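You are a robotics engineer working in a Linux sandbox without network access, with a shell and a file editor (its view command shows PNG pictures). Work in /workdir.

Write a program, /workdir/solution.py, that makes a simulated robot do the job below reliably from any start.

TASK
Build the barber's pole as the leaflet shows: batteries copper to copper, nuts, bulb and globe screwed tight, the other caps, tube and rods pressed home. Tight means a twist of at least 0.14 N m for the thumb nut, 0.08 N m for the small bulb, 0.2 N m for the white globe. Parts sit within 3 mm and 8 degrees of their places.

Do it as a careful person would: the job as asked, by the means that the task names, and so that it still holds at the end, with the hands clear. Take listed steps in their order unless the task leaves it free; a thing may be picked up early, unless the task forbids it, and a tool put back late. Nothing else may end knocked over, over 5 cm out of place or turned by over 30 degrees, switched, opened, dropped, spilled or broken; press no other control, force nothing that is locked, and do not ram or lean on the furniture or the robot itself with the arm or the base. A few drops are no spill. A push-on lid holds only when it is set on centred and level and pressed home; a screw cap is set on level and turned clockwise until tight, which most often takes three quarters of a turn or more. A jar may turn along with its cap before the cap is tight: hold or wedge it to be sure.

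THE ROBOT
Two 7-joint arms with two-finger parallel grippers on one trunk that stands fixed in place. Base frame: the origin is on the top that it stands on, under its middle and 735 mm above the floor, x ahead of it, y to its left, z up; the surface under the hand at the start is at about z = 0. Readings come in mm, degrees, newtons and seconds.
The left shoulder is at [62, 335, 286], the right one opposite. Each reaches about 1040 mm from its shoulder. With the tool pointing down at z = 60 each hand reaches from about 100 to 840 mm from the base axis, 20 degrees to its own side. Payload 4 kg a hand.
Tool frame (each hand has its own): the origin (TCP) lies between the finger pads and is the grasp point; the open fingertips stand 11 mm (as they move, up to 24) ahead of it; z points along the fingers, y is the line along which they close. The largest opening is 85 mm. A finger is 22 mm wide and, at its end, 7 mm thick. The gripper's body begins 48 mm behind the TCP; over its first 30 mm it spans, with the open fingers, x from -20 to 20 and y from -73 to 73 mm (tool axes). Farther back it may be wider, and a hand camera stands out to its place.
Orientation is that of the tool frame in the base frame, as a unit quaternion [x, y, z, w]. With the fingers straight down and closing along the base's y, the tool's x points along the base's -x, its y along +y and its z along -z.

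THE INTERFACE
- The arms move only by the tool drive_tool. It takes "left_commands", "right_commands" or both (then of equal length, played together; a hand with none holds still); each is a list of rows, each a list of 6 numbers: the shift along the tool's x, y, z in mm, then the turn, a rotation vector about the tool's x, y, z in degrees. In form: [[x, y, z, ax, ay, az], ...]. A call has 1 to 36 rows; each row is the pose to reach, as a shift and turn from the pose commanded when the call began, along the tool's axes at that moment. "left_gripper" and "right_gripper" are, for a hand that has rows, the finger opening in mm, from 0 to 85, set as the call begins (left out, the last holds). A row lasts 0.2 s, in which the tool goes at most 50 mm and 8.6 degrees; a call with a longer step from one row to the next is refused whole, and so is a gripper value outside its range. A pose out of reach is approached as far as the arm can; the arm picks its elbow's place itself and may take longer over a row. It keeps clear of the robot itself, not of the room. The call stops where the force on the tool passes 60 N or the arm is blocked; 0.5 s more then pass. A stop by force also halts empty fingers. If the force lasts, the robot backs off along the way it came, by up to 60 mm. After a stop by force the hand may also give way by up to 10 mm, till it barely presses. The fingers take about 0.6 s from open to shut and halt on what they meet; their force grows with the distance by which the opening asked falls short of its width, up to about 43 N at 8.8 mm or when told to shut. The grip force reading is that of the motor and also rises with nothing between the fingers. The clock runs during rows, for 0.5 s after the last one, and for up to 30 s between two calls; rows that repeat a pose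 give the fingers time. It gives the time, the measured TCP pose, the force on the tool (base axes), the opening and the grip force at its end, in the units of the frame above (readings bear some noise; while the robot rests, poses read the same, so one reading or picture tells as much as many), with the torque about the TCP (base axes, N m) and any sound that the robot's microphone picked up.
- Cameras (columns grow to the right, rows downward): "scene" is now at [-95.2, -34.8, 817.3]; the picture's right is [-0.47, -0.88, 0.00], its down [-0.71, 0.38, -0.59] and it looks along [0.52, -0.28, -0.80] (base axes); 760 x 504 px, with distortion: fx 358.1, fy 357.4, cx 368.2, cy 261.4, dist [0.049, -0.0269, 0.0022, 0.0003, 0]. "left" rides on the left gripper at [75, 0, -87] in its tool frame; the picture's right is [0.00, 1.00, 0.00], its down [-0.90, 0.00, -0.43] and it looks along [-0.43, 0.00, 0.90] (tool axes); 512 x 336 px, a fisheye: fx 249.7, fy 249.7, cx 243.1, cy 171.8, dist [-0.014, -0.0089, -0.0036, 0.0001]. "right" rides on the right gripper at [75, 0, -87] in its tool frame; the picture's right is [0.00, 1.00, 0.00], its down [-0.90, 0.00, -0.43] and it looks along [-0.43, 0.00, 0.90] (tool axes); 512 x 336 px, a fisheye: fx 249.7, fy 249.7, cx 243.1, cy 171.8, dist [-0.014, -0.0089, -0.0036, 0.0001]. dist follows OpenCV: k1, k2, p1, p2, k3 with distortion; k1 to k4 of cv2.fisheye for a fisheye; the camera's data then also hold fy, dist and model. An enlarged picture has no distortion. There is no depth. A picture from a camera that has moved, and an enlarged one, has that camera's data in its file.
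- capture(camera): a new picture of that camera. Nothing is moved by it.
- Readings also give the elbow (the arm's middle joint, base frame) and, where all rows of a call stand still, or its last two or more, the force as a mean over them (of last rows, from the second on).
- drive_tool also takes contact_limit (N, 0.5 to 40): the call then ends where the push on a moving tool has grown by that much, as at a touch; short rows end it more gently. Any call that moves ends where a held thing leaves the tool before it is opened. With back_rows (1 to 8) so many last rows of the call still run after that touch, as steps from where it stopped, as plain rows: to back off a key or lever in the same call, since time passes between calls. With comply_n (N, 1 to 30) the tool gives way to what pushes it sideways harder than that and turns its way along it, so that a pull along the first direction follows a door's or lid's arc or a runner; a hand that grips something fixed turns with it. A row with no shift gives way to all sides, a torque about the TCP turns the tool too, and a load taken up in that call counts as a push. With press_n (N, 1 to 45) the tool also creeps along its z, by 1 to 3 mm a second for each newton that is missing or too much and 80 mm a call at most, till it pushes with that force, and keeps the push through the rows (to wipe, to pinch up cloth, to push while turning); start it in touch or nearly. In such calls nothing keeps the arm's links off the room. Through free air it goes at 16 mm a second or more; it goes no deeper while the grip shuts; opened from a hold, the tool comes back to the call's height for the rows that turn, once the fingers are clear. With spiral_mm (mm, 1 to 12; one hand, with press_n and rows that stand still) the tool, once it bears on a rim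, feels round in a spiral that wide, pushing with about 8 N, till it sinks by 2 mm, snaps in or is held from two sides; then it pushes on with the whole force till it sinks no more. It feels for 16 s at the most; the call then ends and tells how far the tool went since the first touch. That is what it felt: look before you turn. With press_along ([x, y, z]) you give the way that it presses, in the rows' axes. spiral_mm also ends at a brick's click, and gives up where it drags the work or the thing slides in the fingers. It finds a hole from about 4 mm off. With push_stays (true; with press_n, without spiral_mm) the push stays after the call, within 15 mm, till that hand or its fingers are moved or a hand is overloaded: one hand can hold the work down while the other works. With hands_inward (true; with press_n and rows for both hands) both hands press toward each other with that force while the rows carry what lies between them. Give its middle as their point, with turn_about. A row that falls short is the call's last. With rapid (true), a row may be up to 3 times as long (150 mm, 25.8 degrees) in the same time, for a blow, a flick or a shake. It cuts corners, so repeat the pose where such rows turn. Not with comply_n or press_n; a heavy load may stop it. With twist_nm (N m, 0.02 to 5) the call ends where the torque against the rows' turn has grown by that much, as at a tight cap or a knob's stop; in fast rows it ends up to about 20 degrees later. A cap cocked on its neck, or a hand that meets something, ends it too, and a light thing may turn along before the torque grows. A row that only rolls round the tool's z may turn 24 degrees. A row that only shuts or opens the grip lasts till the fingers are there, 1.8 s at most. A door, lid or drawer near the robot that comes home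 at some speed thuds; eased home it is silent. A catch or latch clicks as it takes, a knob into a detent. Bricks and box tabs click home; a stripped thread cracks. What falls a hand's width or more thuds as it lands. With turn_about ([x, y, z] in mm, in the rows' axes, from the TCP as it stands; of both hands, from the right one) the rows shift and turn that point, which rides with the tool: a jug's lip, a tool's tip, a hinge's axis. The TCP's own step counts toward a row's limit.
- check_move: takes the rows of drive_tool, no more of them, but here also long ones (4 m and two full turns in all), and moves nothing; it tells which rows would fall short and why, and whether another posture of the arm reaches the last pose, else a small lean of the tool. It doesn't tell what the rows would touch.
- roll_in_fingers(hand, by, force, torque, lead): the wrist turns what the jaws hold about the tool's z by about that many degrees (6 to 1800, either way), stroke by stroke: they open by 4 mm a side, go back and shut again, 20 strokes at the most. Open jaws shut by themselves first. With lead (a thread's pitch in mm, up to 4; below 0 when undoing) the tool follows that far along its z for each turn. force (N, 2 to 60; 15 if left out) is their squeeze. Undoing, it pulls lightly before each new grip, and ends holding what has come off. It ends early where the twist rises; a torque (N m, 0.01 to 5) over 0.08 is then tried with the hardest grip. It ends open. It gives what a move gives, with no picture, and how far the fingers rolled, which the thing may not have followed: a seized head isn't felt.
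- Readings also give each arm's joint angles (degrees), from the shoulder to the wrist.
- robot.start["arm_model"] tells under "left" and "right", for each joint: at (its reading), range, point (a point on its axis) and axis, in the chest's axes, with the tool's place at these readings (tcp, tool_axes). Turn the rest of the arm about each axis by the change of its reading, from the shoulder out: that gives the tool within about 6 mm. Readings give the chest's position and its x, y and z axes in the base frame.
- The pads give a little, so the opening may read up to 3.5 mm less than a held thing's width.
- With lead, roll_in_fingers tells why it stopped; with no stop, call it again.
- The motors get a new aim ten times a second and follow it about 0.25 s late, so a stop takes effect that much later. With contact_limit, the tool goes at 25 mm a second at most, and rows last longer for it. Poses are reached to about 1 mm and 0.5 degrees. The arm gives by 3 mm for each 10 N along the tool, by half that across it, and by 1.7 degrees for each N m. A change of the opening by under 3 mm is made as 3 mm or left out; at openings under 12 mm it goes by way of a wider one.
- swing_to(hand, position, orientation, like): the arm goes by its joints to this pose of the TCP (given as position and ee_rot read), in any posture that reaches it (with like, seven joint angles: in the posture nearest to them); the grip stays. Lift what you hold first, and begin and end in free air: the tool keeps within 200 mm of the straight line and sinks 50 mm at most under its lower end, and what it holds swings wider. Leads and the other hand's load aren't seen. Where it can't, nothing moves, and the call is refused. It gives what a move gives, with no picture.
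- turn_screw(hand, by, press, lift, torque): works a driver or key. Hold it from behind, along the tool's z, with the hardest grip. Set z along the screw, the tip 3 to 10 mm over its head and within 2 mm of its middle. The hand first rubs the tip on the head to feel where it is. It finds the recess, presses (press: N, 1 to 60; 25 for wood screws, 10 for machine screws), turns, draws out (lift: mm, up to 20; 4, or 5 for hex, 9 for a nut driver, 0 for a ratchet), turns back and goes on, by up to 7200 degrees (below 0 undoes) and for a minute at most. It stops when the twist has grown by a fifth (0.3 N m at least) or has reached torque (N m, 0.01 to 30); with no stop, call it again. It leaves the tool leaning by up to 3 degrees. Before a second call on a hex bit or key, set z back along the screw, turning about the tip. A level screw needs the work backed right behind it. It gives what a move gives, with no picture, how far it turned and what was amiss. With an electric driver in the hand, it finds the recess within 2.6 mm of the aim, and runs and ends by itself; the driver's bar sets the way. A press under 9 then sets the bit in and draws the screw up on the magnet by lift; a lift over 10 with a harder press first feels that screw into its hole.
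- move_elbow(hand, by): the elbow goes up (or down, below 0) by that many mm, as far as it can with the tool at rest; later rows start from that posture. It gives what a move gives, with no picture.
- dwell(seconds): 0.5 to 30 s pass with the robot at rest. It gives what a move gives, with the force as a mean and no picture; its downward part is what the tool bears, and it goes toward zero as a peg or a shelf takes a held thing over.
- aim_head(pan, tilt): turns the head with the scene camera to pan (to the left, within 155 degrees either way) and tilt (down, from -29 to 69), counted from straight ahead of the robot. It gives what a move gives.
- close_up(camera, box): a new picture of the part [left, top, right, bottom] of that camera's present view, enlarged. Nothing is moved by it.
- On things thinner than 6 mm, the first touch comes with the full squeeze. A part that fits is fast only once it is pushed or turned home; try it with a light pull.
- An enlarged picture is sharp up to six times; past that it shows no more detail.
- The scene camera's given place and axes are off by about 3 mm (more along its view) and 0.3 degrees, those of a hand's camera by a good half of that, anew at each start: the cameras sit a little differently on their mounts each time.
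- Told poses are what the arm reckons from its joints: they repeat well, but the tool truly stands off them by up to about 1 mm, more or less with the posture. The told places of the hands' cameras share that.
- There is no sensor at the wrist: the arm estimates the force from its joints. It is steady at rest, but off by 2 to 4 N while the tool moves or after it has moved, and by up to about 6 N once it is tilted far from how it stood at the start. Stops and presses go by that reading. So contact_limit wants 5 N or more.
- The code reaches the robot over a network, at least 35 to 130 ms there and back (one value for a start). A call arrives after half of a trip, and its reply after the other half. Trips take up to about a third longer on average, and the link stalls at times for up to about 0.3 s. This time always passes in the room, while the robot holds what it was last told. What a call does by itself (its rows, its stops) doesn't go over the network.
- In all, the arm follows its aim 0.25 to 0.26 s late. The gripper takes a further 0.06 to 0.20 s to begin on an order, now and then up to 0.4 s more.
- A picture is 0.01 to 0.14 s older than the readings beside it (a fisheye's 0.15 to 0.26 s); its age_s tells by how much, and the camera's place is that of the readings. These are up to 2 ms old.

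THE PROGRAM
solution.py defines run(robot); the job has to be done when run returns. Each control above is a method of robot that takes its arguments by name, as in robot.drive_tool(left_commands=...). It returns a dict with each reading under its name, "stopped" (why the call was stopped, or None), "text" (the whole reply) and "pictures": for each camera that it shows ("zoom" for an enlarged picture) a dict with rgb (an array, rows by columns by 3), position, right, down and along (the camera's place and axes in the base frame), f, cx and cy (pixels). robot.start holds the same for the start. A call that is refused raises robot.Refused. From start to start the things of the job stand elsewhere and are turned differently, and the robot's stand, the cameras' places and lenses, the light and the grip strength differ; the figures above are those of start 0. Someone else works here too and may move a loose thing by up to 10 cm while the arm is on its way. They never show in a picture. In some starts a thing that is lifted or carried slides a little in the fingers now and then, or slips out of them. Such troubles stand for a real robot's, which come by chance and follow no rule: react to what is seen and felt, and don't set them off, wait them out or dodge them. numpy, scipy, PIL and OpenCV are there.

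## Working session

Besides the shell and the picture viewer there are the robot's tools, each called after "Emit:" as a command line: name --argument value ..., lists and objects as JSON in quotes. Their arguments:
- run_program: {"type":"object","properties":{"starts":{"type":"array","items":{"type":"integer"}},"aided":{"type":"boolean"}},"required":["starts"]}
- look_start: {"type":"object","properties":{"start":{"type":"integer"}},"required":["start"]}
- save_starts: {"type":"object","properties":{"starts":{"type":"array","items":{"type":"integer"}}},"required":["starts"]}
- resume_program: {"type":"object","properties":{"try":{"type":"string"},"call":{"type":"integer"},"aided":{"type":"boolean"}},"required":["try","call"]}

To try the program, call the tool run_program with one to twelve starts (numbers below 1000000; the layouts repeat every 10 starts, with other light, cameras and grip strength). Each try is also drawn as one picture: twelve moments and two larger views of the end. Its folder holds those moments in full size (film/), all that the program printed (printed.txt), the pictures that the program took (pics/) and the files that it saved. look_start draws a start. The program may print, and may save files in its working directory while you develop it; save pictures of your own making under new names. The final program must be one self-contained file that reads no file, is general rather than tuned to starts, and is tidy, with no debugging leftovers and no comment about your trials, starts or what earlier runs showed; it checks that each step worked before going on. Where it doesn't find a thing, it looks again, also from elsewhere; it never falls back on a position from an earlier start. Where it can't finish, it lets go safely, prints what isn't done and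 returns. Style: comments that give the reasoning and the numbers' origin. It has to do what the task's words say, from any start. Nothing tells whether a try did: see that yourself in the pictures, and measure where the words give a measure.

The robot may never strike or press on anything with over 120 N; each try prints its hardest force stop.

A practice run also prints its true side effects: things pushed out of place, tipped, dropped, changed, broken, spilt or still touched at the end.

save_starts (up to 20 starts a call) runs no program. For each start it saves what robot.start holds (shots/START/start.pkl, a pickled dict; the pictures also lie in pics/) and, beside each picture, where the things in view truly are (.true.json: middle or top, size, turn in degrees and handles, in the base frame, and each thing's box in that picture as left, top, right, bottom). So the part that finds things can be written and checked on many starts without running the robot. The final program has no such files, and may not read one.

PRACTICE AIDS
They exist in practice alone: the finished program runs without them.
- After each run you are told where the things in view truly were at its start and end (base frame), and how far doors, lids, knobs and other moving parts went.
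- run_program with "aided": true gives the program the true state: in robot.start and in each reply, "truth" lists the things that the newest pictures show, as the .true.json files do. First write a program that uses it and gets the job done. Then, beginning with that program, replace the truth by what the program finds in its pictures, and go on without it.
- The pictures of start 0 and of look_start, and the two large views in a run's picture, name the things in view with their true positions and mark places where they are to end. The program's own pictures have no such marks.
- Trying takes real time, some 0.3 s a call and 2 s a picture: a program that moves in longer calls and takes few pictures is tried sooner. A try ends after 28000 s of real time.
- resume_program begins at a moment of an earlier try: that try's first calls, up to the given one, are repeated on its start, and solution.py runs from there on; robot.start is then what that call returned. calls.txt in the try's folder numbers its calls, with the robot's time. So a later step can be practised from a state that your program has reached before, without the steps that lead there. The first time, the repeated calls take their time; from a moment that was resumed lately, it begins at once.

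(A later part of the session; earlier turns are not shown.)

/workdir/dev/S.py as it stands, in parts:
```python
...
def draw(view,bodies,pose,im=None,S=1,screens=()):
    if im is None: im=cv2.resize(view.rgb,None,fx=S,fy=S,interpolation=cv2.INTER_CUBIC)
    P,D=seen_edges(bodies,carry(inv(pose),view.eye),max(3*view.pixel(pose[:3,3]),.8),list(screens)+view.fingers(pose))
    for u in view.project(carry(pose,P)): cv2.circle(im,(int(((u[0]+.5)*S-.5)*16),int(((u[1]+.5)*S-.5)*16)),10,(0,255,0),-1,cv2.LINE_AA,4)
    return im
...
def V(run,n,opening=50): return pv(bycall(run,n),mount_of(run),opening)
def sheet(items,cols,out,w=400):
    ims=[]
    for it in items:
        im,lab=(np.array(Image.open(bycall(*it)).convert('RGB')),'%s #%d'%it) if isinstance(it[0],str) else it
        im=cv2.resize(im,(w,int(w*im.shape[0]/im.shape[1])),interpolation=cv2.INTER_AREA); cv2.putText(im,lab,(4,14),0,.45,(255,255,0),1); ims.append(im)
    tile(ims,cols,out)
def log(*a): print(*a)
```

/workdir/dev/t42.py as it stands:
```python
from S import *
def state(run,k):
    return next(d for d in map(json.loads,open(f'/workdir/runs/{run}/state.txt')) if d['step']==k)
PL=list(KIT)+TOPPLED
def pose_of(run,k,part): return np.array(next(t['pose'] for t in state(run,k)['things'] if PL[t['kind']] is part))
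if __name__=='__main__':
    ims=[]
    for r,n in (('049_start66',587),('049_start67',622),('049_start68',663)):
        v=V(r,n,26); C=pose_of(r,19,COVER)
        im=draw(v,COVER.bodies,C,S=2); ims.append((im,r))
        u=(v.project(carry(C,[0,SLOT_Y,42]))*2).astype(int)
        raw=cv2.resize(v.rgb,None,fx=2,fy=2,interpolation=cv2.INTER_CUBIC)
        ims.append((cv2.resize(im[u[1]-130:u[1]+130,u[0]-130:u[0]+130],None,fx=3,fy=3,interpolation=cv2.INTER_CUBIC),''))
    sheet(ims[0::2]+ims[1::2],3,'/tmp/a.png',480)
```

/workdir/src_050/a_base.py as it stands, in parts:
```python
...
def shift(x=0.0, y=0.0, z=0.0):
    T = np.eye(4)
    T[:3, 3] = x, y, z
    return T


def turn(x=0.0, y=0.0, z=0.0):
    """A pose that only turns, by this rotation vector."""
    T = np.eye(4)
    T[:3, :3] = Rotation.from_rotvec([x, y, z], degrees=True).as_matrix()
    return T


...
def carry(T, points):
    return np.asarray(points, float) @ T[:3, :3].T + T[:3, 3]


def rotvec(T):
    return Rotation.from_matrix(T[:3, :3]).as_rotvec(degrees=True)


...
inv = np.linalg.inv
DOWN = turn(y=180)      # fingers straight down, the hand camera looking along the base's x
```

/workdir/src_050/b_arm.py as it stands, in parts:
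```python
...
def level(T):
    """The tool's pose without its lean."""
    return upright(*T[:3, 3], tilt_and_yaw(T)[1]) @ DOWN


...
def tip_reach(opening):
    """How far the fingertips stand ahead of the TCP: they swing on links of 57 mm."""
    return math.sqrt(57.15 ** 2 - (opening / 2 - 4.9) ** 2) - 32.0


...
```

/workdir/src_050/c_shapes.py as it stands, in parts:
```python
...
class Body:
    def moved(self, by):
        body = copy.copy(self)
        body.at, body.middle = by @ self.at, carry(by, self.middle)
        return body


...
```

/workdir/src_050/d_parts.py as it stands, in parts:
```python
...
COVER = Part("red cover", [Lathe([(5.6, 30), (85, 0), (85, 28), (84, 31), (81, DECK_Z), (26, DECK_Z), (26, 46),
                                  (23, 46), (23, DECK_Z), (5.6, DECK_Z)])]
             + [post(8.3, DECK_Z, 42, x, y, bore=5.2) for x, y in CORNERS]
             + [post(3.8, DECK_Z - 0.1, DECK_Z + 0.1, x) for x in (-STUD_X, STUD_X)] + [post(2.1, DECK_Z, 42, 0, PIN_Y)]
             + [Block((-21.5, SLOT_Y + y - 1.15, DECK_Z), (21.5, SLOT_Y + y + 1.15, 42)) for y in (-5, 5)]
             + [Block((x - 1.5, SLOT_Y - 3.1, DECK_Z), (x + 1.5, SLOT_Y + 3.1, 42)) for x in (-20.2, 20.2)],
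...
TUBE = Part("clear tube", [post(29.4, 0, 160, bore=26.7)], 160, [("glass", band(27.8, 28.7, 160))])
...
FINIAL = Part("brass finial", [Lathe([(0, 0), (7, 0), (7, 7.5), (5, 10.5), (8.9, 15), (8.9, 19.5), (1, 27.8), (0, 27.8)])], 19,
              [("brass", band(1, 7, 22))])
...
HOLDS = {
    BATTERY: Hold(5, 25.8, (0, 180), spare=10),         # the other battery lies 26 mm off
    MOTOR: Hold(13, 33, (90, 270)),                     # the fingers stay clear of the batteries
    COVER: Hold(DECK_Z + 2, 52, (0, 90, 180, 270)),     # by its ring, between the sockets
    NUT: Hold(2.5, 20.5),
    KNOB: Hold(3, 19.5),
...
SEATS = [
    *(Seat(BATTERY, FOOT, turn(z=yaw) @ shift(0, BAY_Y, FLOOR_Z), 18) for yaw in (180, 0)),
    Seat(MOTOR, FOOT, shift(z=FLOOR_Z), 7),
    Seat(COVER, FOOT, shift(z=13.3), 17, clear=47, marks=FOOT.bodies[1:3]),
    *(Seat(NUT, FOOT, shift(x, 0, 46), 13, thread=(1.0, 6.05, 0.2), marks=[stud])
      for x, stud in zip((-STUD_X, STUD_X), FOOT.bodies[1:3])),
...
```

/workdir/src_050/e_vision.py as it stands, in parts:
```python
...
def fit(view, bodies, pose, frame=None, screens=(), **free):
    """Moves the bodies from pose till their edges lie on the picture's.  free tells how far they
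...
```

```bash
cd /workdir/dev; cat > t46.py <<'E'
from t42 import *
ims=[]
for r,ns in (('050_start63',(607,617,620)),('050_start65',(628,637)),('050_start69',(571,580)),('049_start68',(641,650))):
  g=shift(z=7)@DOWN@shift(z=-tip_reach(17.8))
  for n in ns:
    v=V(r,n,17.5); tool=v.tool; P=tool@inv(g); out=[]
    F=shift(*carry(P,[0,0,17])-tool[:3,3])@tool
    for free in (dict(z=4),dict(z=4,ax=20),dict(z=4,ax=20,ay=20)):
        t=time.process_time(); p,s=fit(v,FINIAL.top,P,frame=F,y=1.5,**free); d=inv(F)@p@inv(inv(F)@P)
        out.append('%.2f %s rot%s foot%s %.2fs'%(s,d[:3,3].round(1),rotvec(d).round(1),(inv(tool)@p-inv(tool)@P)[:3,3].round(1),time.process_time()-t))
        if r=='050_start63' and 'ax' in free: ims.append((draw(v,FINIAL.bodies,p,S=2),str(n)+str(list(free))))
    print(r,n,*out,sep='\n   ')
sheet(ims,3,'/tmp/a.png',520)
E
python t46.py
```

```text
050_start63
   607
   0.72 [ 0.   0.2 -0.3] rot[ 0. -0. -0.] foot[ 0.   0.2 -0.3] 0.02s
   0.73 [ 0.   0.2 -0.3] rot[-0.3 -0.  -0. ] foot[ 0.   0.3 -0.3] 0.04s
   0.73 [ 0.   0.2 -0.3] rot[-0.4 -0.1 -0. ] foot[-0.   0.3 -0.3] 0.06s
050_start63
   617
   0.47 [-0.   0.3 -1. ] rot[ 0. -0.  0.] foot[-0.   0.3 -1. ] 0.03s
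   0.69 [-0.   0.  -0.9] rot[-9.3 -0.   0. ] foot[-0.   2.8 -1.1] 0.05s
   0.69 [-0.   0.1 -0.8] rot[-9.1 -0.3  0. ] foot[-0.1  2.8 -1. ] 0.06s
050_start63
   620
   0.47 [-0.   0.  -1.2] rot[ 0. -0.  0.] foot[-0.   0.  -1.2] 0.03s
   0.70 [-0.   0.1 -0.8] rot[-9.1  0.  -0. ] foot[-0.   2.8 -1. ] 0.04s
   0.68 [-0.   0.1 -0.7] rot[-9.  -0.4 -0. ] foot[-0.1  2.8 -0.9] 0.06s
050_start65
   628
   0.67 [-0.   0.1 -1.2] rot[ 0.  0. -0.] foot[ 0.   0.1 -1.2] 0.03s
   0.67 [ 0.   0.1 -1.2] rot[ 0.1  0.  -0. ] foot[ 0.   0.1 -1.2] 0.05s
   0.69 [-0.   0.1 -1.2] rot[ 0.1 -0.6 -0. ] foot[-0.2  0.1 -1.2] 0.06s
050_start65
   637
   0.64 [-0.  -0.  -1.3] rot[-0.  0. -0.] foot[-0.  -0.  -1.3] 0.03s
   0.65 [ 0.  -0.1 -1.3] rot[-0.7  0.  -0. ] foot[ 0.   0.1 -1.3] 0.04s
   0.69 [-0.  0. -1.] rot[-0.2 -1.3 -0. ] foot[-0.4  0.1 -1. ] 0.05s
050_start69
   571
   0.70 [-0.   0.  -0.7] rot[-0.  0. -0.] foot[-0.   0.  -0.7] 0.03s
   0.69 [ 0.  -0.1 -0.7] rot[-0.5 -0.   0. ] foot[ 0.   0.1 -0.7] 0.05s
   0.70 [-0.  -0.1 -0.6] rot[-0.5 -0.4  0. ] foot[-0.1  0.1 -0.6] 0.06s
050_start69
   580
   0.66 [ 0.  -0.  -0.8] rot[ 0. -0.  0.] foot[ 0.  -0.  -0.8] 0.03s
   0.67 [ 0.  -0.1 -0.8] rot[-0.5  0.   0. ] foot[ 0.   0.1 -0.8] 0.04s
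   0.68 [-0.  -0.1 -0.6] rot[-0.4 -0.8  0. ] foot[-0.2  0.  -0.6] 0.06s
049_start68
   641
   0.68 [-0.   0.1 -0.8] rot[-0.  0. -0.] foot[ 0.   0.1 -0.8] 0.04s
   0.71 [-0.  -0.  -0.8] rot[-1.2  0.  -0. ] foot[ 0.   0.4 -0.8] 0.05s
   0.72 [-0.  -0.  -0.8] rot[-1.2 -1.1 -0. ] foot[-0.3  0.4 -0.8] 0.06s
049_start68
   650
   0.63 [ 0.   0.1 -1. ] rot[-0.  0. -0.] foot[ 0.   0.1 -1. ] 0.03s
   0.66 [-0.  -0.  -0.8] rot[-1.3  0.  -0. ] foot[ 0.   0.4 -0.8] 0.05s
   0.73 [ 0.  -0.  -0.6] rot[-1.3 -1.7  0. ] foot[-0.5  0.4 -0.7] 0.07s
```

```bash
cd /workdir/dev; cat > t47.py <<'E'
from S import *
import re
def items(r):
    kind=None; out=[]; lean=0
    for l in open(f'/workdir/runs/{r}/log.txt'):
        if l.startswith('=='): kind=SEATS[int(l.split()[1])].part; first=True
        m=re.match(r' in hand #(\d+) (.*) w ([\d.]+)',l)
        if m: out.append((kind,int(m[1]),float(m[3]),m[2].count('), (')==0))
    return out
def held_of(v,kind):
    hold=HOLDS[kind]; tool=v.tool; lean=rotvec(inv(level(tool))@tool)[1]; best=None
    for yaw in hold.yaws or [0]:
        g=shift(hold.along,0,hold.tips+11*abs(math.sin(math.radians(lean))))@turn(z=yaw)@DOWN@turn(y=lean)@shift(x=-hold.aside,z=-tip_reach(hold.width))
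        p,s=fit(v,kind.top,tool@inv(g),frame=level(tool),y=1.5,z=4)
        if best is None or s>best[0]: best=s,inv(tool)@p
    return best
if __name__=='__main__':
  for r in sys.argv[1:]:
    for kind,n,w,first in items(r):
        v=V(r,n,w); tool=v.tool; hold=HOLDS[kind]
        if first: s0,seen=held_of(v,kind)
        P=tool@seen; F=shift(*carry(P,[0,0,hold.tips+8])-tool[:3,3])@level(tool)
        p1,s1=fit(v,kind.top,P,frame=F,y=1.5,z=4)
        p2,s2=fit(v,kind.top,P,frame=F,y=1.5,z=4,ax=12,ay=12)
        d=inv(F)@p2@inv(inv(F)@P)
        print(r[-2:],'%-14s'%kind.name,n,'take' if first else '    ','%.2f %.2f %.2f'%(s0,s1,s2),'gain %+.2f'%(s2-s1),rotvec(d)[:2].round(1),d[:3,3].round(1),'foot',(inv(tool)@p2-seen)[:3,3].round(1))
E
timeout 550 python t47.py 050_start63 050_start65 050_start69 049_start66 049_start67 049_start68 > /tmp/t47.txt; wc -l /tmp/t47.txt; sort -k2,3 -s /tmp/t47.txt | awk '{for(i=1;i<=NF;i++) if($i=="gain" && $(i+1)>0.04) print}' | cut -c1-150
```

```text
258 /tmp/t47.txt
63 battery        55 take 0.63 0.62 0.68 gain +0.05 [5.3 1.2] [-0.  -0.  -0.2] foot [ 0.3 -1.2 -0.3]
66 battery        77 take 0.68 0.68 0.74 gain +0.06 [-19.3   1.2] [ 0.   0.1 -0. ] foot [ 0.3  4.3 -0.8]
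69 battery        78 take 0.65 0.65 0.72 gain +0.07 [-6.4  1.2] [ 0.   0.  -0.1] foot [ 0.3  1.5 -0.2]
63 brass finial   617      0.72 0.47 0.70 gain +0.22 [-9.2 -0.4] [ 0.   0.2 -0.5] foot [-0.1  2.5 -0.6]
63 brass finial   620      0.72 0.47 0.69 gain +0.22 [-9.1 -0.4] [ 0.   0.1 -0.4] foot [-0.1  2.5 -0.6]
68 brass finial   650      0.68 0.64 0.72 gain +0.08 [-1.2 -1.6] [ 0.  -0.1  0.1] foot [-0.4  0.2  0.1]
67 bulb           441 take 0.65 0.65 0.71 gain +0.06 [ 0.6 -1.4] [ 0.  -0.  -0.1] foot [-0.7 -0.3 -0.1]
67 bulb           451      0.65 0.66 0.71 gain +0.06 [ 0.  -1.6] [ 0.  -0.  -0.1] foot [-0.8 -0.  -0.1]
69 guard rod      320      0.68 0.56 0.62 gain +0.06 [-2.   2.2] [-0.   1.   0.7] foot [ 5.4  5.9 -0.2]
66 sign           594 take 0.70 0.70 0.75 gain +0.05 [-0.1 -1.9] [-0.  -0.  -0.1] foot [-0.8  0.   0.4]
67 sign           629 take 0.68 0.66 0.72 gain +0.05 [-0.6 -0.9] [ 0.  -0.1 -0. ] foot [-0.4  0.2  0.2]
63 sign           744 take 0.69 0.69 0.76 gain +0.07 [-0.  -2.2] [-0.   0.  -0.1] foot [-0.9  0.   0.5]
63 sign           751      0.69 0.69 0.74 gain +0.05 [-0.  -1.8] [-0. -0. -0.] foot [-0.8 -0.   0.4]
63 striped drum   270      0.53 0.56 0.61 gain +0.05 [0.  0.3] [-0.  -0.5 -0.1] foot [ 0.7 -0.5 -0.1]
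69 striped drum   256      0.58 0.52 0.57 gain +0.05 [0.  0.2] [ 0.   0.2 -0. ] foot [ 0.4  0.1 -0. ]
66 striped drum   255      0.56 0.52 0.58 gain +0.06 [0.3 0.2] [ 0.  -0.   0.1] foot [ 0.5 -0.7  0.1]
67 striped drum   251      0.53 0.49 0.58 gain +0.09 [ 0.6 -0.2] [-0.  -0.3 -0.2] foot [-0.5 -1.5 -0.2]
68 striped drum   249 take 0.54 0.53 0.59 gain +0.06 [0.6 0.4] [-0.  -0.2  0.2] foot [ 0.7 -1.4  0.2]
68 striped drum   253      0.54 0.48 0.59 gain +0.10 [0.6 0.1] [-0.  -0.3 -0. ] foot [ 0.2 -1.5 -0.1]
67 switch cap     207 take 0.46 0.49 0.56 gain +0.07 [-4.3  4.5] [ 0.  -0.2 -0.4] foot [ 0.9  0.6 -0.5]
67 switch cap     211      0.46 0.47 0.53 gain +0.06 [5.3 4.1] [ 0.  -0.2 -0.4] foot [ 0.8 -1.2 -0.5]
68 switch cap     207 take 0.60 0.60 0.70 gain +0.09 [0.9 4.8] [ 0.   0.  -0.4] foot [ 0.9 -0.1 -0.4]
68 switch cap     212      0.60 0.57 0.64 gain +0.07 [-1.5  5. ] [ 0.   0.  -0.5] foot [ 1.   0.3 -0.5]
63 thumb nut      131 take 0.60 0.62 0.69 gain +0.07 [-0.6  3.3] [ 0.   0.1 -0.1] foot [ 0.6  0.2 -0.1]
63 thumb nut      169 take 0.67 0.67 0.75 gain +0.09 [-0.3  4. ] [-0.  -0.  -0.3] foot [ 0.7  0.  -0.3]
63 thumb nut      173      0.67 0.63 0.68 gain +0.05 [-0.5  3.7] [ 0.  -0.  -0.4] foot [ 0.7  0.1 -0.4]
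65 thumb nut      135 take 0.65 0.66 0.73 gain +0.07 [-0.1  4.2] [-0.  -0.  -0.2] foot [ 0.8  0.  -0.3]
65 thumb nut      173 take 0.57 0.59 0.66 gain +0.07 [-1.5  3.9] [ 0.  -0.1 -0.3] foot [ 0.7  0.2 -0.3]
65 thumb nut      177      0.57 0.47 0.57 gain +0.10 [ 2.  -4.3] [0.  0.2 0.3] foot [-0.8 -0.2  0.2]
69 thumb nut      135 take 0.68 0.68 0.77 gain +0.09 [0.1 3.6] [ 0.   0.  -0.2] foot [ 0.7 -0.  -0.2]
69 thumb nut      139      0.68 0.69 0.73 gain +0.05 [0.4 2.9] [ 0.   0.  -0.3] foot [ 0.5 -0.1 -0.3]
69 thumb nut      173 take 0.62 0.62 0.74 gain +0.12 [-0.7  3.7] [ 0.   0.  -0.3] foot [ 0.7  0.1 -0.3]
69 thumb nut      177      0.62 0.63 0.70 gain +0.07 [-0.   3.8] [-0.  -0.1 -0.3] foot [ 0.7 -0.1 -0.3]
66 thumb nut      132 take 0.65 0.65 0.73 gain +0.08 [1.3 3.1] [-0.   0.  -0.1] foot [ 0.6 -0.2 -0.1]
66 thumb nut      137      0.65 0.67 0.72 gain +0.05 [1.3 2.5] [-0.   0.  -0.3] foot [ 0.5 -0.2 -0.3]
66 thumb nut      171 take 0.55 0.57 0.62 gain +0.05 [0.7 4.3] [0.  0.1 0. ] foot [ 0.8 -0.  -0. ]
66 thumb nut      175      0.55 0.55 0.62 gain +0.06 [1.  3.5] [-0.   0.2 -0. ] foot [ 0.6 -0.  -0.1]
67 thumb nut      131 take 0.68 0.67 0.76 gain +0.09 [-1.9  4.6] [ 0.  -0.  -0.3] foot [ 0.8  0.3 -0.3]
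67 thumb nut      135      0.68 0.65 0.72 gain +0.07 [-1.4  3.6] [ 0.  -0.  -0.4] foot [ 0.7  0.2 -0.5]
67 thumb nut      169 take 0.62 0.62 0.71 gain +0.09 [1.6 4.1] [0. 0. 0.] foot [ 0.7 -0.3  0. ]
67 thumb nut      173      0.62 0.62 0.69 gain +0.07 [2.  2.9] [ 0. -0. -0.] foot [ 0.5 -0.4 -0. ]
68 thumb nut      130 take 0.63 0.63 0.69 gain +0.06 [-1.   3.8] [ 0.  -0.1 -0.2] foot [ 0.7  0.1 -0.3]
68 thumb nut      168 take 0.61 0.60 0.71 gain +0.10 [-2.   3.5] [0.  0.1 0. ] foot [ 0.6  0.5 -0. ]
68 thumb nut      172      0.61 0.59 0.65 gain +0.06 [-0.3  3.5] [-0.   0.  -0.1] foot [ 0.6  0.1 -0.2]
67 white globe    534 take 0.72 0.72 0.77 gain +0.05 [ 0.3 -0.8] [ 0.  -0.1 -0.1] foot [-0.4 -0.3 -0.1]
```

```bash
cd /workdir; grep -h "snap" runs/04[5-9]_start*/log.txt runs/050*/log.txt | awk '{print $1}' | sort | uniq -c; for r in runs/04[7-9]_start* runs/050*; do echo $r $(awk '/^==/{s=$2} /snap/{n=gsub(/snap/,"snap"); printf "%s:%s%s ", s, $1, (n>1?"x"n:"")}' $r/log.txt | sed 's/press//g'); done; grep -h SLID runs/*/log.txt | head -20
```

```text
      1 L
      6 again18
      1 again26
     51 press16
     11 press24
runs/047_start61
runs/048_start62
runs/048_start64
runs/048_start65 6:16 7:24
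runs/049_start66 6:16 7:16 9:24 10:16 11:16 12:16 13:16 14:16 15:16 18:16
runs/049_start67 6:16 7:16 9:24 10:16 11:16 12:16 13:16 14:16 15:16 18:16
runs/049_start68 6:16 7:24 9:24 10:16 11:16 12:16 13:16 14:16 14:again26 15:16 18:16
runs/050_start63 6:16 7:24 9:24 10:16 11:16 12:16 13:16 14:16 15:16 18:again18
runs/050_start65 6:16 7:24 9:24 10:16 11:16 12:16 13:16 14:16 15:16 18:16
runs/050_start69 6:16 7:16 9:24 10:16 11:16 12:16 13:16 14:16 15:24 18:16
 SLID -0.0 4.3
 SLID -0.5 1.8
 SLID -2.1 -3.3
 SLID 2.1 3.3
 SLID 1.2 2.0
 SLID -1.2 -2.0
 SLID 2.6 4.2
```

```bash
cd /workdir; for r in runs/04[7-9]_start* runs/050*; do echo $r $(awk '/^==/{s=$2} /^  touch/{c[s]++} /^  spiral/{p[s]++} END{for(i=0;i<20;i++) printf "%d:%d%s ", i, c[i], (p[i]?"s"p[i]:"")}' $r/log.txt); done; awk '/^== 9/,/^== 10/' runs/050_start65/log.txt | grep -v "^ J\|travel" | cut -c1-120 | head -60
```

```text
runs/047_start61 0:0 1:0 2:0 3:0 4:0 5:0 6:0 7:0 8:0 9:0 10:0 11:0 12:0 13:0 14:0 15:0 16:0 17:0 18:0 19:0
runs/048_start62 0:0 1:0 2:0 3:1 4:0 5:0 6:0 7:0 8:0 9:0 10:0 11:0 12:0 13:0 14:0 15:0 16:0 17:0 18:0 19:0
runs/048_start64 0:0 1:0 2:0 3:1 4:0 5:0 6:0 7:0 8:0 9:0 10:0 11:0 12:0 13:0 14:0 15:0 16:0 17:0 18:0 19:0
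runs/048_start65 0:1 1:0 2:1 3:1 4:1 5:1 6:1 7:1 8:1 9:4 10:0 11:0 12:0 13:0 14:0 15:0 16:0 17:0 18:0 19:0
runs/049_start66 0:1 1:1 2:1s1 3:1 4:1 5:1 6:1 7:1 8:1 9:1 10:1 11:1 12:1 13:1 14:1 15:1 16:1 17:1 18:1 19:17
runs/049_start67 0:1 1:1 2:1 3:1 4:1 5:1 6:1 7:1 8:1 9:2 10:1 11:1 12:2 13:1 14:1 15:4 16:1 17:1 18:1 19:33
runs/049_start68 0:1 1:1 2:1 3:1 4:1 5:1 6:1 7:1 8:1 9:4 10:1 11:1 12:1 13:2 14:1 15:1 16:1 17:1 18:1 19:16
runs/050_start63 0:1 1:1 2:1 3:1 4:1 5:1 6:1 7:1 8:1 9:3 10:1 11:1 12:1 13:1 14:1 15:1 16:1 17:1 18:11 19:6
runs/050_start65 0:1 1:1 2:1 3:1 4:1 5:1 6:1 7:1 8:1 9:24 10:1 11:1 12:1 13:1 14:1 15:1 16:1 17:1 18:1 19:1
runs/050_start69 0:1 1:1 2:1s1 3:1 4:1 5:1 6:1 7:1 8:1 9:1 10:1 11:1 12:1 13:1 14:1 15:1 16:1 17:1 18:1 19:1
== 9 the clear tube #264 t686
 plan 42 along 0.0 w 58.8 lean 8 rolls -54 -48
 sight 0.50 [-0.2  0.5] -0.0
 close look clear tube [(0.56, [264.5, -242.9], 0.0)]
 plan 43 along 0.0 w 58.8 lean 8 rolls -54 -48
 still there 0.56 [ 0.2  0.1 -0.6]
 in hand #273 [(0.47, [0.1, 0.2, 0.8])] w 58.1
 work 0.60 [0.3 0.6]
 in hand #277 [(0.44, [0.1, 0.2, 0.7]), (0.43, [0.1, 0.2, 0.7])] w 58.1
  touch #279 [-0.1  0.1 14. ] F2 T(480 -215 z60 y153 t0) 
 in hand #280 [(0.4, [0.1, 0.0, 0.7]), (0.42, [0.1, 0.3, 0.7])] w 58.1
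  touch #282 [ 0.8  0.3 13.8] F-1 T(481 -216 z60 y153 t0) 
  touch #284 [ 0.7  0.7 13.8] F-2 T(480 -215 z60 y152 t0) 
  touch #286 [-0.8  0.7 14. ] F-1 T(479 -215 z60 y153 t0) 
  touch #288 [-1.1  0.2 13.8] F-2 T(478 -216 z60 y153 t0) 
  touch #290 [-0.6 -1.1 13.7] F-2 T(479 -217 z60 y153 t0) 
  touch #292 [ 1.2 -2.4 14.2] F-1 T(481 -217 z60 y153 t0) 
  touch #294 [ 2.1  0.8 14. ] F-1 T(482 -215 z60 y153 t0) 
  touch #296 [ 1.9  2.1 14.1] F-3 T(481 -214 z60 y153 t0) 
  touch #298 [ 0.9  1.9 14. ] F-2 T(480 -214 z60 y153 t0) 
  touch #300 [-1.7  2.9 13.9] F-1 T(478 -213 z60 y153 t0) 
  touch #302 [-2.1  1.  13.8] F-1 T(478 -215 z60 y153 t0) 
  touch #304 [-2.2  0.1 13.7] F-2 T(477 -216 z60 y153 t0) 
  touch #306 [-1.  -1.5 13.9] F-1 T(478 -217 z60 y153 t0) 
  touch #308 [-1.3 -3.3 14. ] F-1 T(479 -218 z60 y152 t0) 
  touch #310 [ 0.9 -1.1 13.9] F-1 T(480 -217 z60 y152 t0) 
  touch #312 [ 1.9 -1.8 13.7] F-2 T(481 -217 z60 y152 t0) 
TROUBLE the clear tube does not go into its place [ 481. -217.   60.] T(481 -217 z60 y152 t0)
== 9 the clear tube #312 t764
 sight 0.43 [ 0.3 -0.1] 0.3
 work 0.58 [0.  0.4]
 in hand #319 [(0.43, [0.1, 0.2, 0.6]), (0.43, [0.1, 0.2, 0.6])] w 58.1
  touch #321 [-0.3  0.7 14.1] F1 T(480 -215 z60 y152 t0) 
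 in hand #322 [(0.42, [0.1, 0.3, 0.7]), (0.42, [0.1, 0.3, 0.7])] w 58.1
  touch #324 [ 0.6 -0.9 13.1] F-2 T(481 -216 z59 y153 t1) 
  touch #326 [ 1.8  1.4 14. ] F-2 T(481 -214 z60 y152 t0) 
  touch #328 [-0.2  0.7 13.9] F-1 T(479 -215 z60 y153 t0) 
  touch #330 [-2.   0.4 14. ] F-1 T(478 -215 z60 y152 t0) 
  touch #332 [-0.9 -1.1 14.1] F-0 T(479 -217 z60 y153 t0) 
  touch #334 [ 1.  -0.6  1.2] F-0 T(480 -216 z47 y152 t0) 
  press16 #335 [ 1.  -0.9  0.7] F15 T(480 -217 z46 y152 t1) 
  press24 #338 [ 1.8  0.3 -1. ] F23 T(480 -216 z46 y152 t0) heard: snap
  eased #340 [-0.1 -0.   0.1] F2 T(480 -216 z46 y152 t0) 
 inspect 0.62 [-0.  -0.  -0.7] T(480 -216 z46 y152 t0) 0
== 10 the guard rod #343 t819
```

```bash
cd /workdir; for s in 9 15 19; do echo step $s; for r in runs/04[0-9]_start* runs/050*; do awk -v S=$s -v R=$r '/^==/{s=$2} s==S && /^ plan/{p=$0} s==S && /^  touch/{n++; l=$0} END{if(n) print substr(R,6), n, substr(l,1,40), substr(p,index(p,"lean"))}' $r/log.txt; done; done
```

```text
step 9
048_start65 4   touch #451 [-0.4 -0.5 24.3] F-2 T(478  lean 8 rolls -105 -98
049_start66 1   touch #275 [ 0.1 -0.2  1.1] F4 T(414 - lean 0 rolls -77 -28
049_start67 2   touch #274 [ 1.6 -0.4  0.3] F0 T(372 - lean 16 rolls 44 40
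049_start68 4   touch #280 [0.7 0.4 1.3] F1 T(449 -192 lean 0 rolls 29 25
050_start63 3   touch #295 [ 0.7 -0.   1.5] F0 T(407 - lean 8 rolls -39 -33
050_start65 24   touch #334 [ 1.  -0.6  1.2] F-0 T(480  lean 8 rolls -54 -48
050_start69 1   touch #276 [-0.3  0.1  1.1] F4 T(432 - lean 0 rolls 30 38
step 15
049_start66 1   touch #409 [ 0.3  0.3 12.8] F5   lean 0 rolls 69 62
049_start67 4   touch #422 [ 0.3  1.  13.3] F2   lean 0 rolls -13 -12
049_start68 1   touch #465 [ 0.1  0.2 13.1] F6   lean 0 rolls -25 -25
050_start63 1   touch #448 [ 0.1  0.4 13.3] F5   lean 0 rolls -17 -17
050_start65 1   touch #474 [ 0.4 -0.1 13. ] F3   lean 0 rolls 19 18
050_start69 1   touch #411 [-0.2  0.2 13.7] F2   lean 0 rolls 41 37
step 19
046_start61 7   touch #144 [0.6 1.2 0.8] F0 T(477 -198 lean 32 rolls -17 33
049_start66 17   touch #634 [-0.4  2.1  9.3] F0 T(456 - lean 32 rolls -10 23
049_start67 33   touch #724 [1.6 1.7 0.6] F2 T(424 -134 lean 32 rolls 11 15
049_start68 16   touch #708 [1.5 1.5 0.3] F-1 T(494 -14 lean 32 rolls -13 26
050_start63 6   touch #761 [1.6 0.8 1.1] F2 T(453 -159 lean 32 rolls 1 24
050_start65 1   touch #665 [-0.1 -0.4  0.4] F6 T(526 - lean 32 rolls -1 28
050_start69 1   touch #606 [ 0.2 -0.   0.7] F4 T(481 - lean 32 rolls -33 27
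```

```bash
cd /workdir; for r in 050_start63 050_start65 050_start69 049_start66 049_start67 049_start68; do echo $r; awk '/^== 19/,0' runs/$r/log.txt | grep "^==\|sight\|marks\|touch" | awk '/touch/{l=$0;next} {if(l)print l; l=""; print} END{print l}' | cut -c1-70; done; cat dev/t42.py | head -30; cat dev/t43.py
```

```text
050_start63
== 19 the sign #734 t1530
 sight 0.27 [0.4 0.1] 0.0
 marks 0.47 [-1.6 -1.5] 0.0
  touch #761 [1.6 0.8 1.1] F2 T(453 -159 z46 y134 t0) 
050_start65
== 19 the sign #649 t1452
 sight 0.26 [ 0.1 -0.6] 0.3
 marks 0.45 [-0.7 -0.6] 0.0
  touch #665 [-0.1 -0.4  0.4] F6 T(526 -172 z46 y133 t1) 
050_start69
== 19 the sign #591 t1321
 sight 0.25 [-0.9 -1.1] 1.1
 marks 0.50 [-0.   0.1] 0.0
  touch #606 [ 0.2 -0.   0.7] F4 T(481 -203 z46 y132 t0) 
049_start66
== 19 the sign #585 t1309
 sight 0.25 [ 0.  -0.3] 0.1
 marks 0.45 [-1.6 -1.3] 0.0
  touch #634 [-0.4  2.1  9.3] F0 T(456 -138 z55 y135 t0) 
== 19 the sign #634 t1382
== 19 the sign #637 t1398
 sight 0.35 [-0.1  1.1] -0.3
 marks 0.54 [-0.   0.1] 0.0
== 19 the sign #643 t1414
 sight 0.05 [5.  1.7] -0.3
 sight 0.04 [ 2.4 -4.1] 2.0
 sight 0.29 [ 0.8 -0.2] 0.9
 marks 0.56 [ 0.  -0.1] 0.0

049_start67
== 19 the sign #620 t1350
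 sight 0.29 [-0.   0.2] 0.2
 marks 0.53 [-1.4 -1. ] 0.0
  touch #669 [ 0.6  2.2 11.1] F0 T(422 -134 z55 y125 t1) 
== 19 the sign #669 t1424
 sight 0.28 [0.1 0.1] 0.4
 marks 0.52 [-1.3 -1.1] 0.0
  touch #724 [1.6 1.7 0.6] F2 T(424 -134 z46 y126 t0) 
049_start68
== 19 the sign #661 t1421
 sight 0.28 [ 0.  -0.4] 0.5
 marks 0.54 [-1.2 -1.5] 0.0
  touch #708 [1.5 1.5 0.3] F-1 T(494 -148 z46 y134 t0) 
from S import *
def state(run,k):
    return next(d for d in map(json.loads,open(f'/workdir/runs/{run}/state.txt')) if d['step']==k)
PL=list(KIT)+TOPPLED
def pose_of(run,k,part): return np.array(next(t['pose'] for t in state(run,k)['things'] if PL[t['kind']] is part))
if __name__=='__main__':
    ims=[]
    for r,n in (('049_start66',587),('049_start67',622),('049_start68',663)):
        v=V(r,n,26); C=pose_of(r,19,COVER)
        im=draw(v,COVER.bodies,C,S=2); ims.append((im,r))
        u=(v.project(carry(C,[0,SLOT_Y,42]))*2).astype(int)
        raw=cv2.resize(v.rgb,None,fx=2,fy=2,interpolation=cv2.INTER_CUBIC)
        ims.append((cv2.resize(im[u[1]-130:u[1]+130,u[0]-130:u[0]+130],None,fx=3,fy=3,interpolation=cv2.INTER_CUBIC),''))
    sheet(ims[0::2]+ims[1::2],3,'/tmp/a.png',480)
from t42 import *
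ims=[]
for r,n in (('049_start66',587),('049_start67',622),('049_start68',663)):
    v=V(r,n,26); C=pose_of(r,19,COVER); seat=SEATS[19]
    for dx,dy in ((0,0),(1,1),(-1,-1.5),(1.5,-1)):
        C2=shift(dx,dy)@C; at=C2@seat.place
        p,s=fit(v,seat.marks,C2,frame=at,x=3,y=3); print(r,'%.2f'%s,(inv(C)@p)[:2,3].round(2),end=' | ')
    print()
# the sign in the hand
for r,ns in (('049_start66',(594,599,602)),('049_start67',(629,634,637,687,691,694)),('049_start68',(670,675,678))):
    for n in ns:
        v=V(r,n,60); tool=v.tool; lean=np.linalg.norm(tilt_and_yaw(tool)[0])
        best=None
        for l in (32,-32):
            g=shift(z=20+11*math.sin(math.radians(32)))@turn(z=90)@DOWN@turn(y=l)@shift(z=-tip_reach(60)); P=tool@inv(g)
            if P[2,2]>0.99: break
        out=[]
        for reach in (4,11):
            p,s=fit(v,SIGN.top,P,frame=level(tool),y=1.5,z=reach); out.append('%.2f %s'%(s,(p-P)[:3,3].round(1)))
        print(r,n,out)
        if n in (594,599,634): ims.append((draw(v,SIGN.bodies,p,S=2),str(n)))
sheet(ims,3,'/tmp/a.png',640)
```

```bash
cd /workdir/dev; cat > t48.py <<'E'
from t42 import *
seat=SEATS[19]
for r,n,true in (('050_start63',736,(-.5,.48)),('050_start65',651,(-.19,1.26)),('050_start69',593,(-.1,-.2))):
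    v=V(r,n,26); C=pose_of(r,19,COVER)
    scr=[b.moved(inv(C)@np.array(t['pose'])) for t in state(r,19)['things'] if t['f'][1] and PL[t['kind']] not in (TUBE,COVER) for b in PL[t['kind']].bodies]
    C1,s=fit(v,COVER.bodies,C,screens=scr,x=5,y=5,az=4); print(r,'true',true,'cover %.2f'%s,(inv(C@seat.place)@C1@seat.place)[:2,3].round(2))
    for y in (3,1.2,.8):
      for d in (0,.6,-.6):
        C2=C1@shift(0,d); p,s=fit(v,seat.marks,C2,frame=C2@seat.place,screens=scr,x=3,y=y); print('  y',y,'%.2f'%s,(inv(C1)@p)[:2,3].round(2),end=' | ')
      print()
E
python t48.py
```

```text
050_start63 true (-0.5, 0.48) cover 0.27 [ 1.07 -0.51]
  y 3 0.47 [0.   2.23] |   y 3 0.47 [0.   2.23] |   y 3 0.47 [0.   2.23] | 
  y 1.2 0.45 [-0.03  0.79] |   y 1.2 0.46 [-0.06  0.1 ] |   y 1.2 0.47 [-0.06  0.09] | 
  y 0.8 0.47 [-0.05  0.21] |   y 0.8 0.47 [-0.05  0.23] |   y 0.8 0.47 [-0.05  0.21] | 
050_start65 true (-0.19, 1.26) cover 0.26 [ 0.36 -0.87]
  y 3 0.45 [0.05 0.97] |   y 3 0.45 [0.05 0.88] |   y 3 0.44 [0.06 0.97] | 
  y 1.2 0.45 [0.05 0.95] |   y 1.2 0.47 [0.04 0.08] |   y 1.2 0.47 [0.02 0.09] | 
  y 0.8 0.47 [0.04 0.09] |   y 0.8 0.45 [0.05 0.88] |   y 0.8 0.47 [0.02 0.1 ] | 
050_start69 true (-0.1, -0.2) cover 0.25 [0.09 1.36]
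  y 3 0.49 [ 0.01 -0.07] |   y 3 0.49 [0.02 0.09] |   y 3 0.49 [0.02 0.09] | 
  y 1.2 0.49 [ 0.04 -0.14] |   y 1.2 0.49 [0.04 0.08] |   y 1.2 0.49 [0.01 0.11] | 
  y 0.8 0.49 [ 0.04 -0.06] |   y 0.8 0.49 [0.04 0.08] |   y 0.8 0.49 [0.   0.11] | 
```

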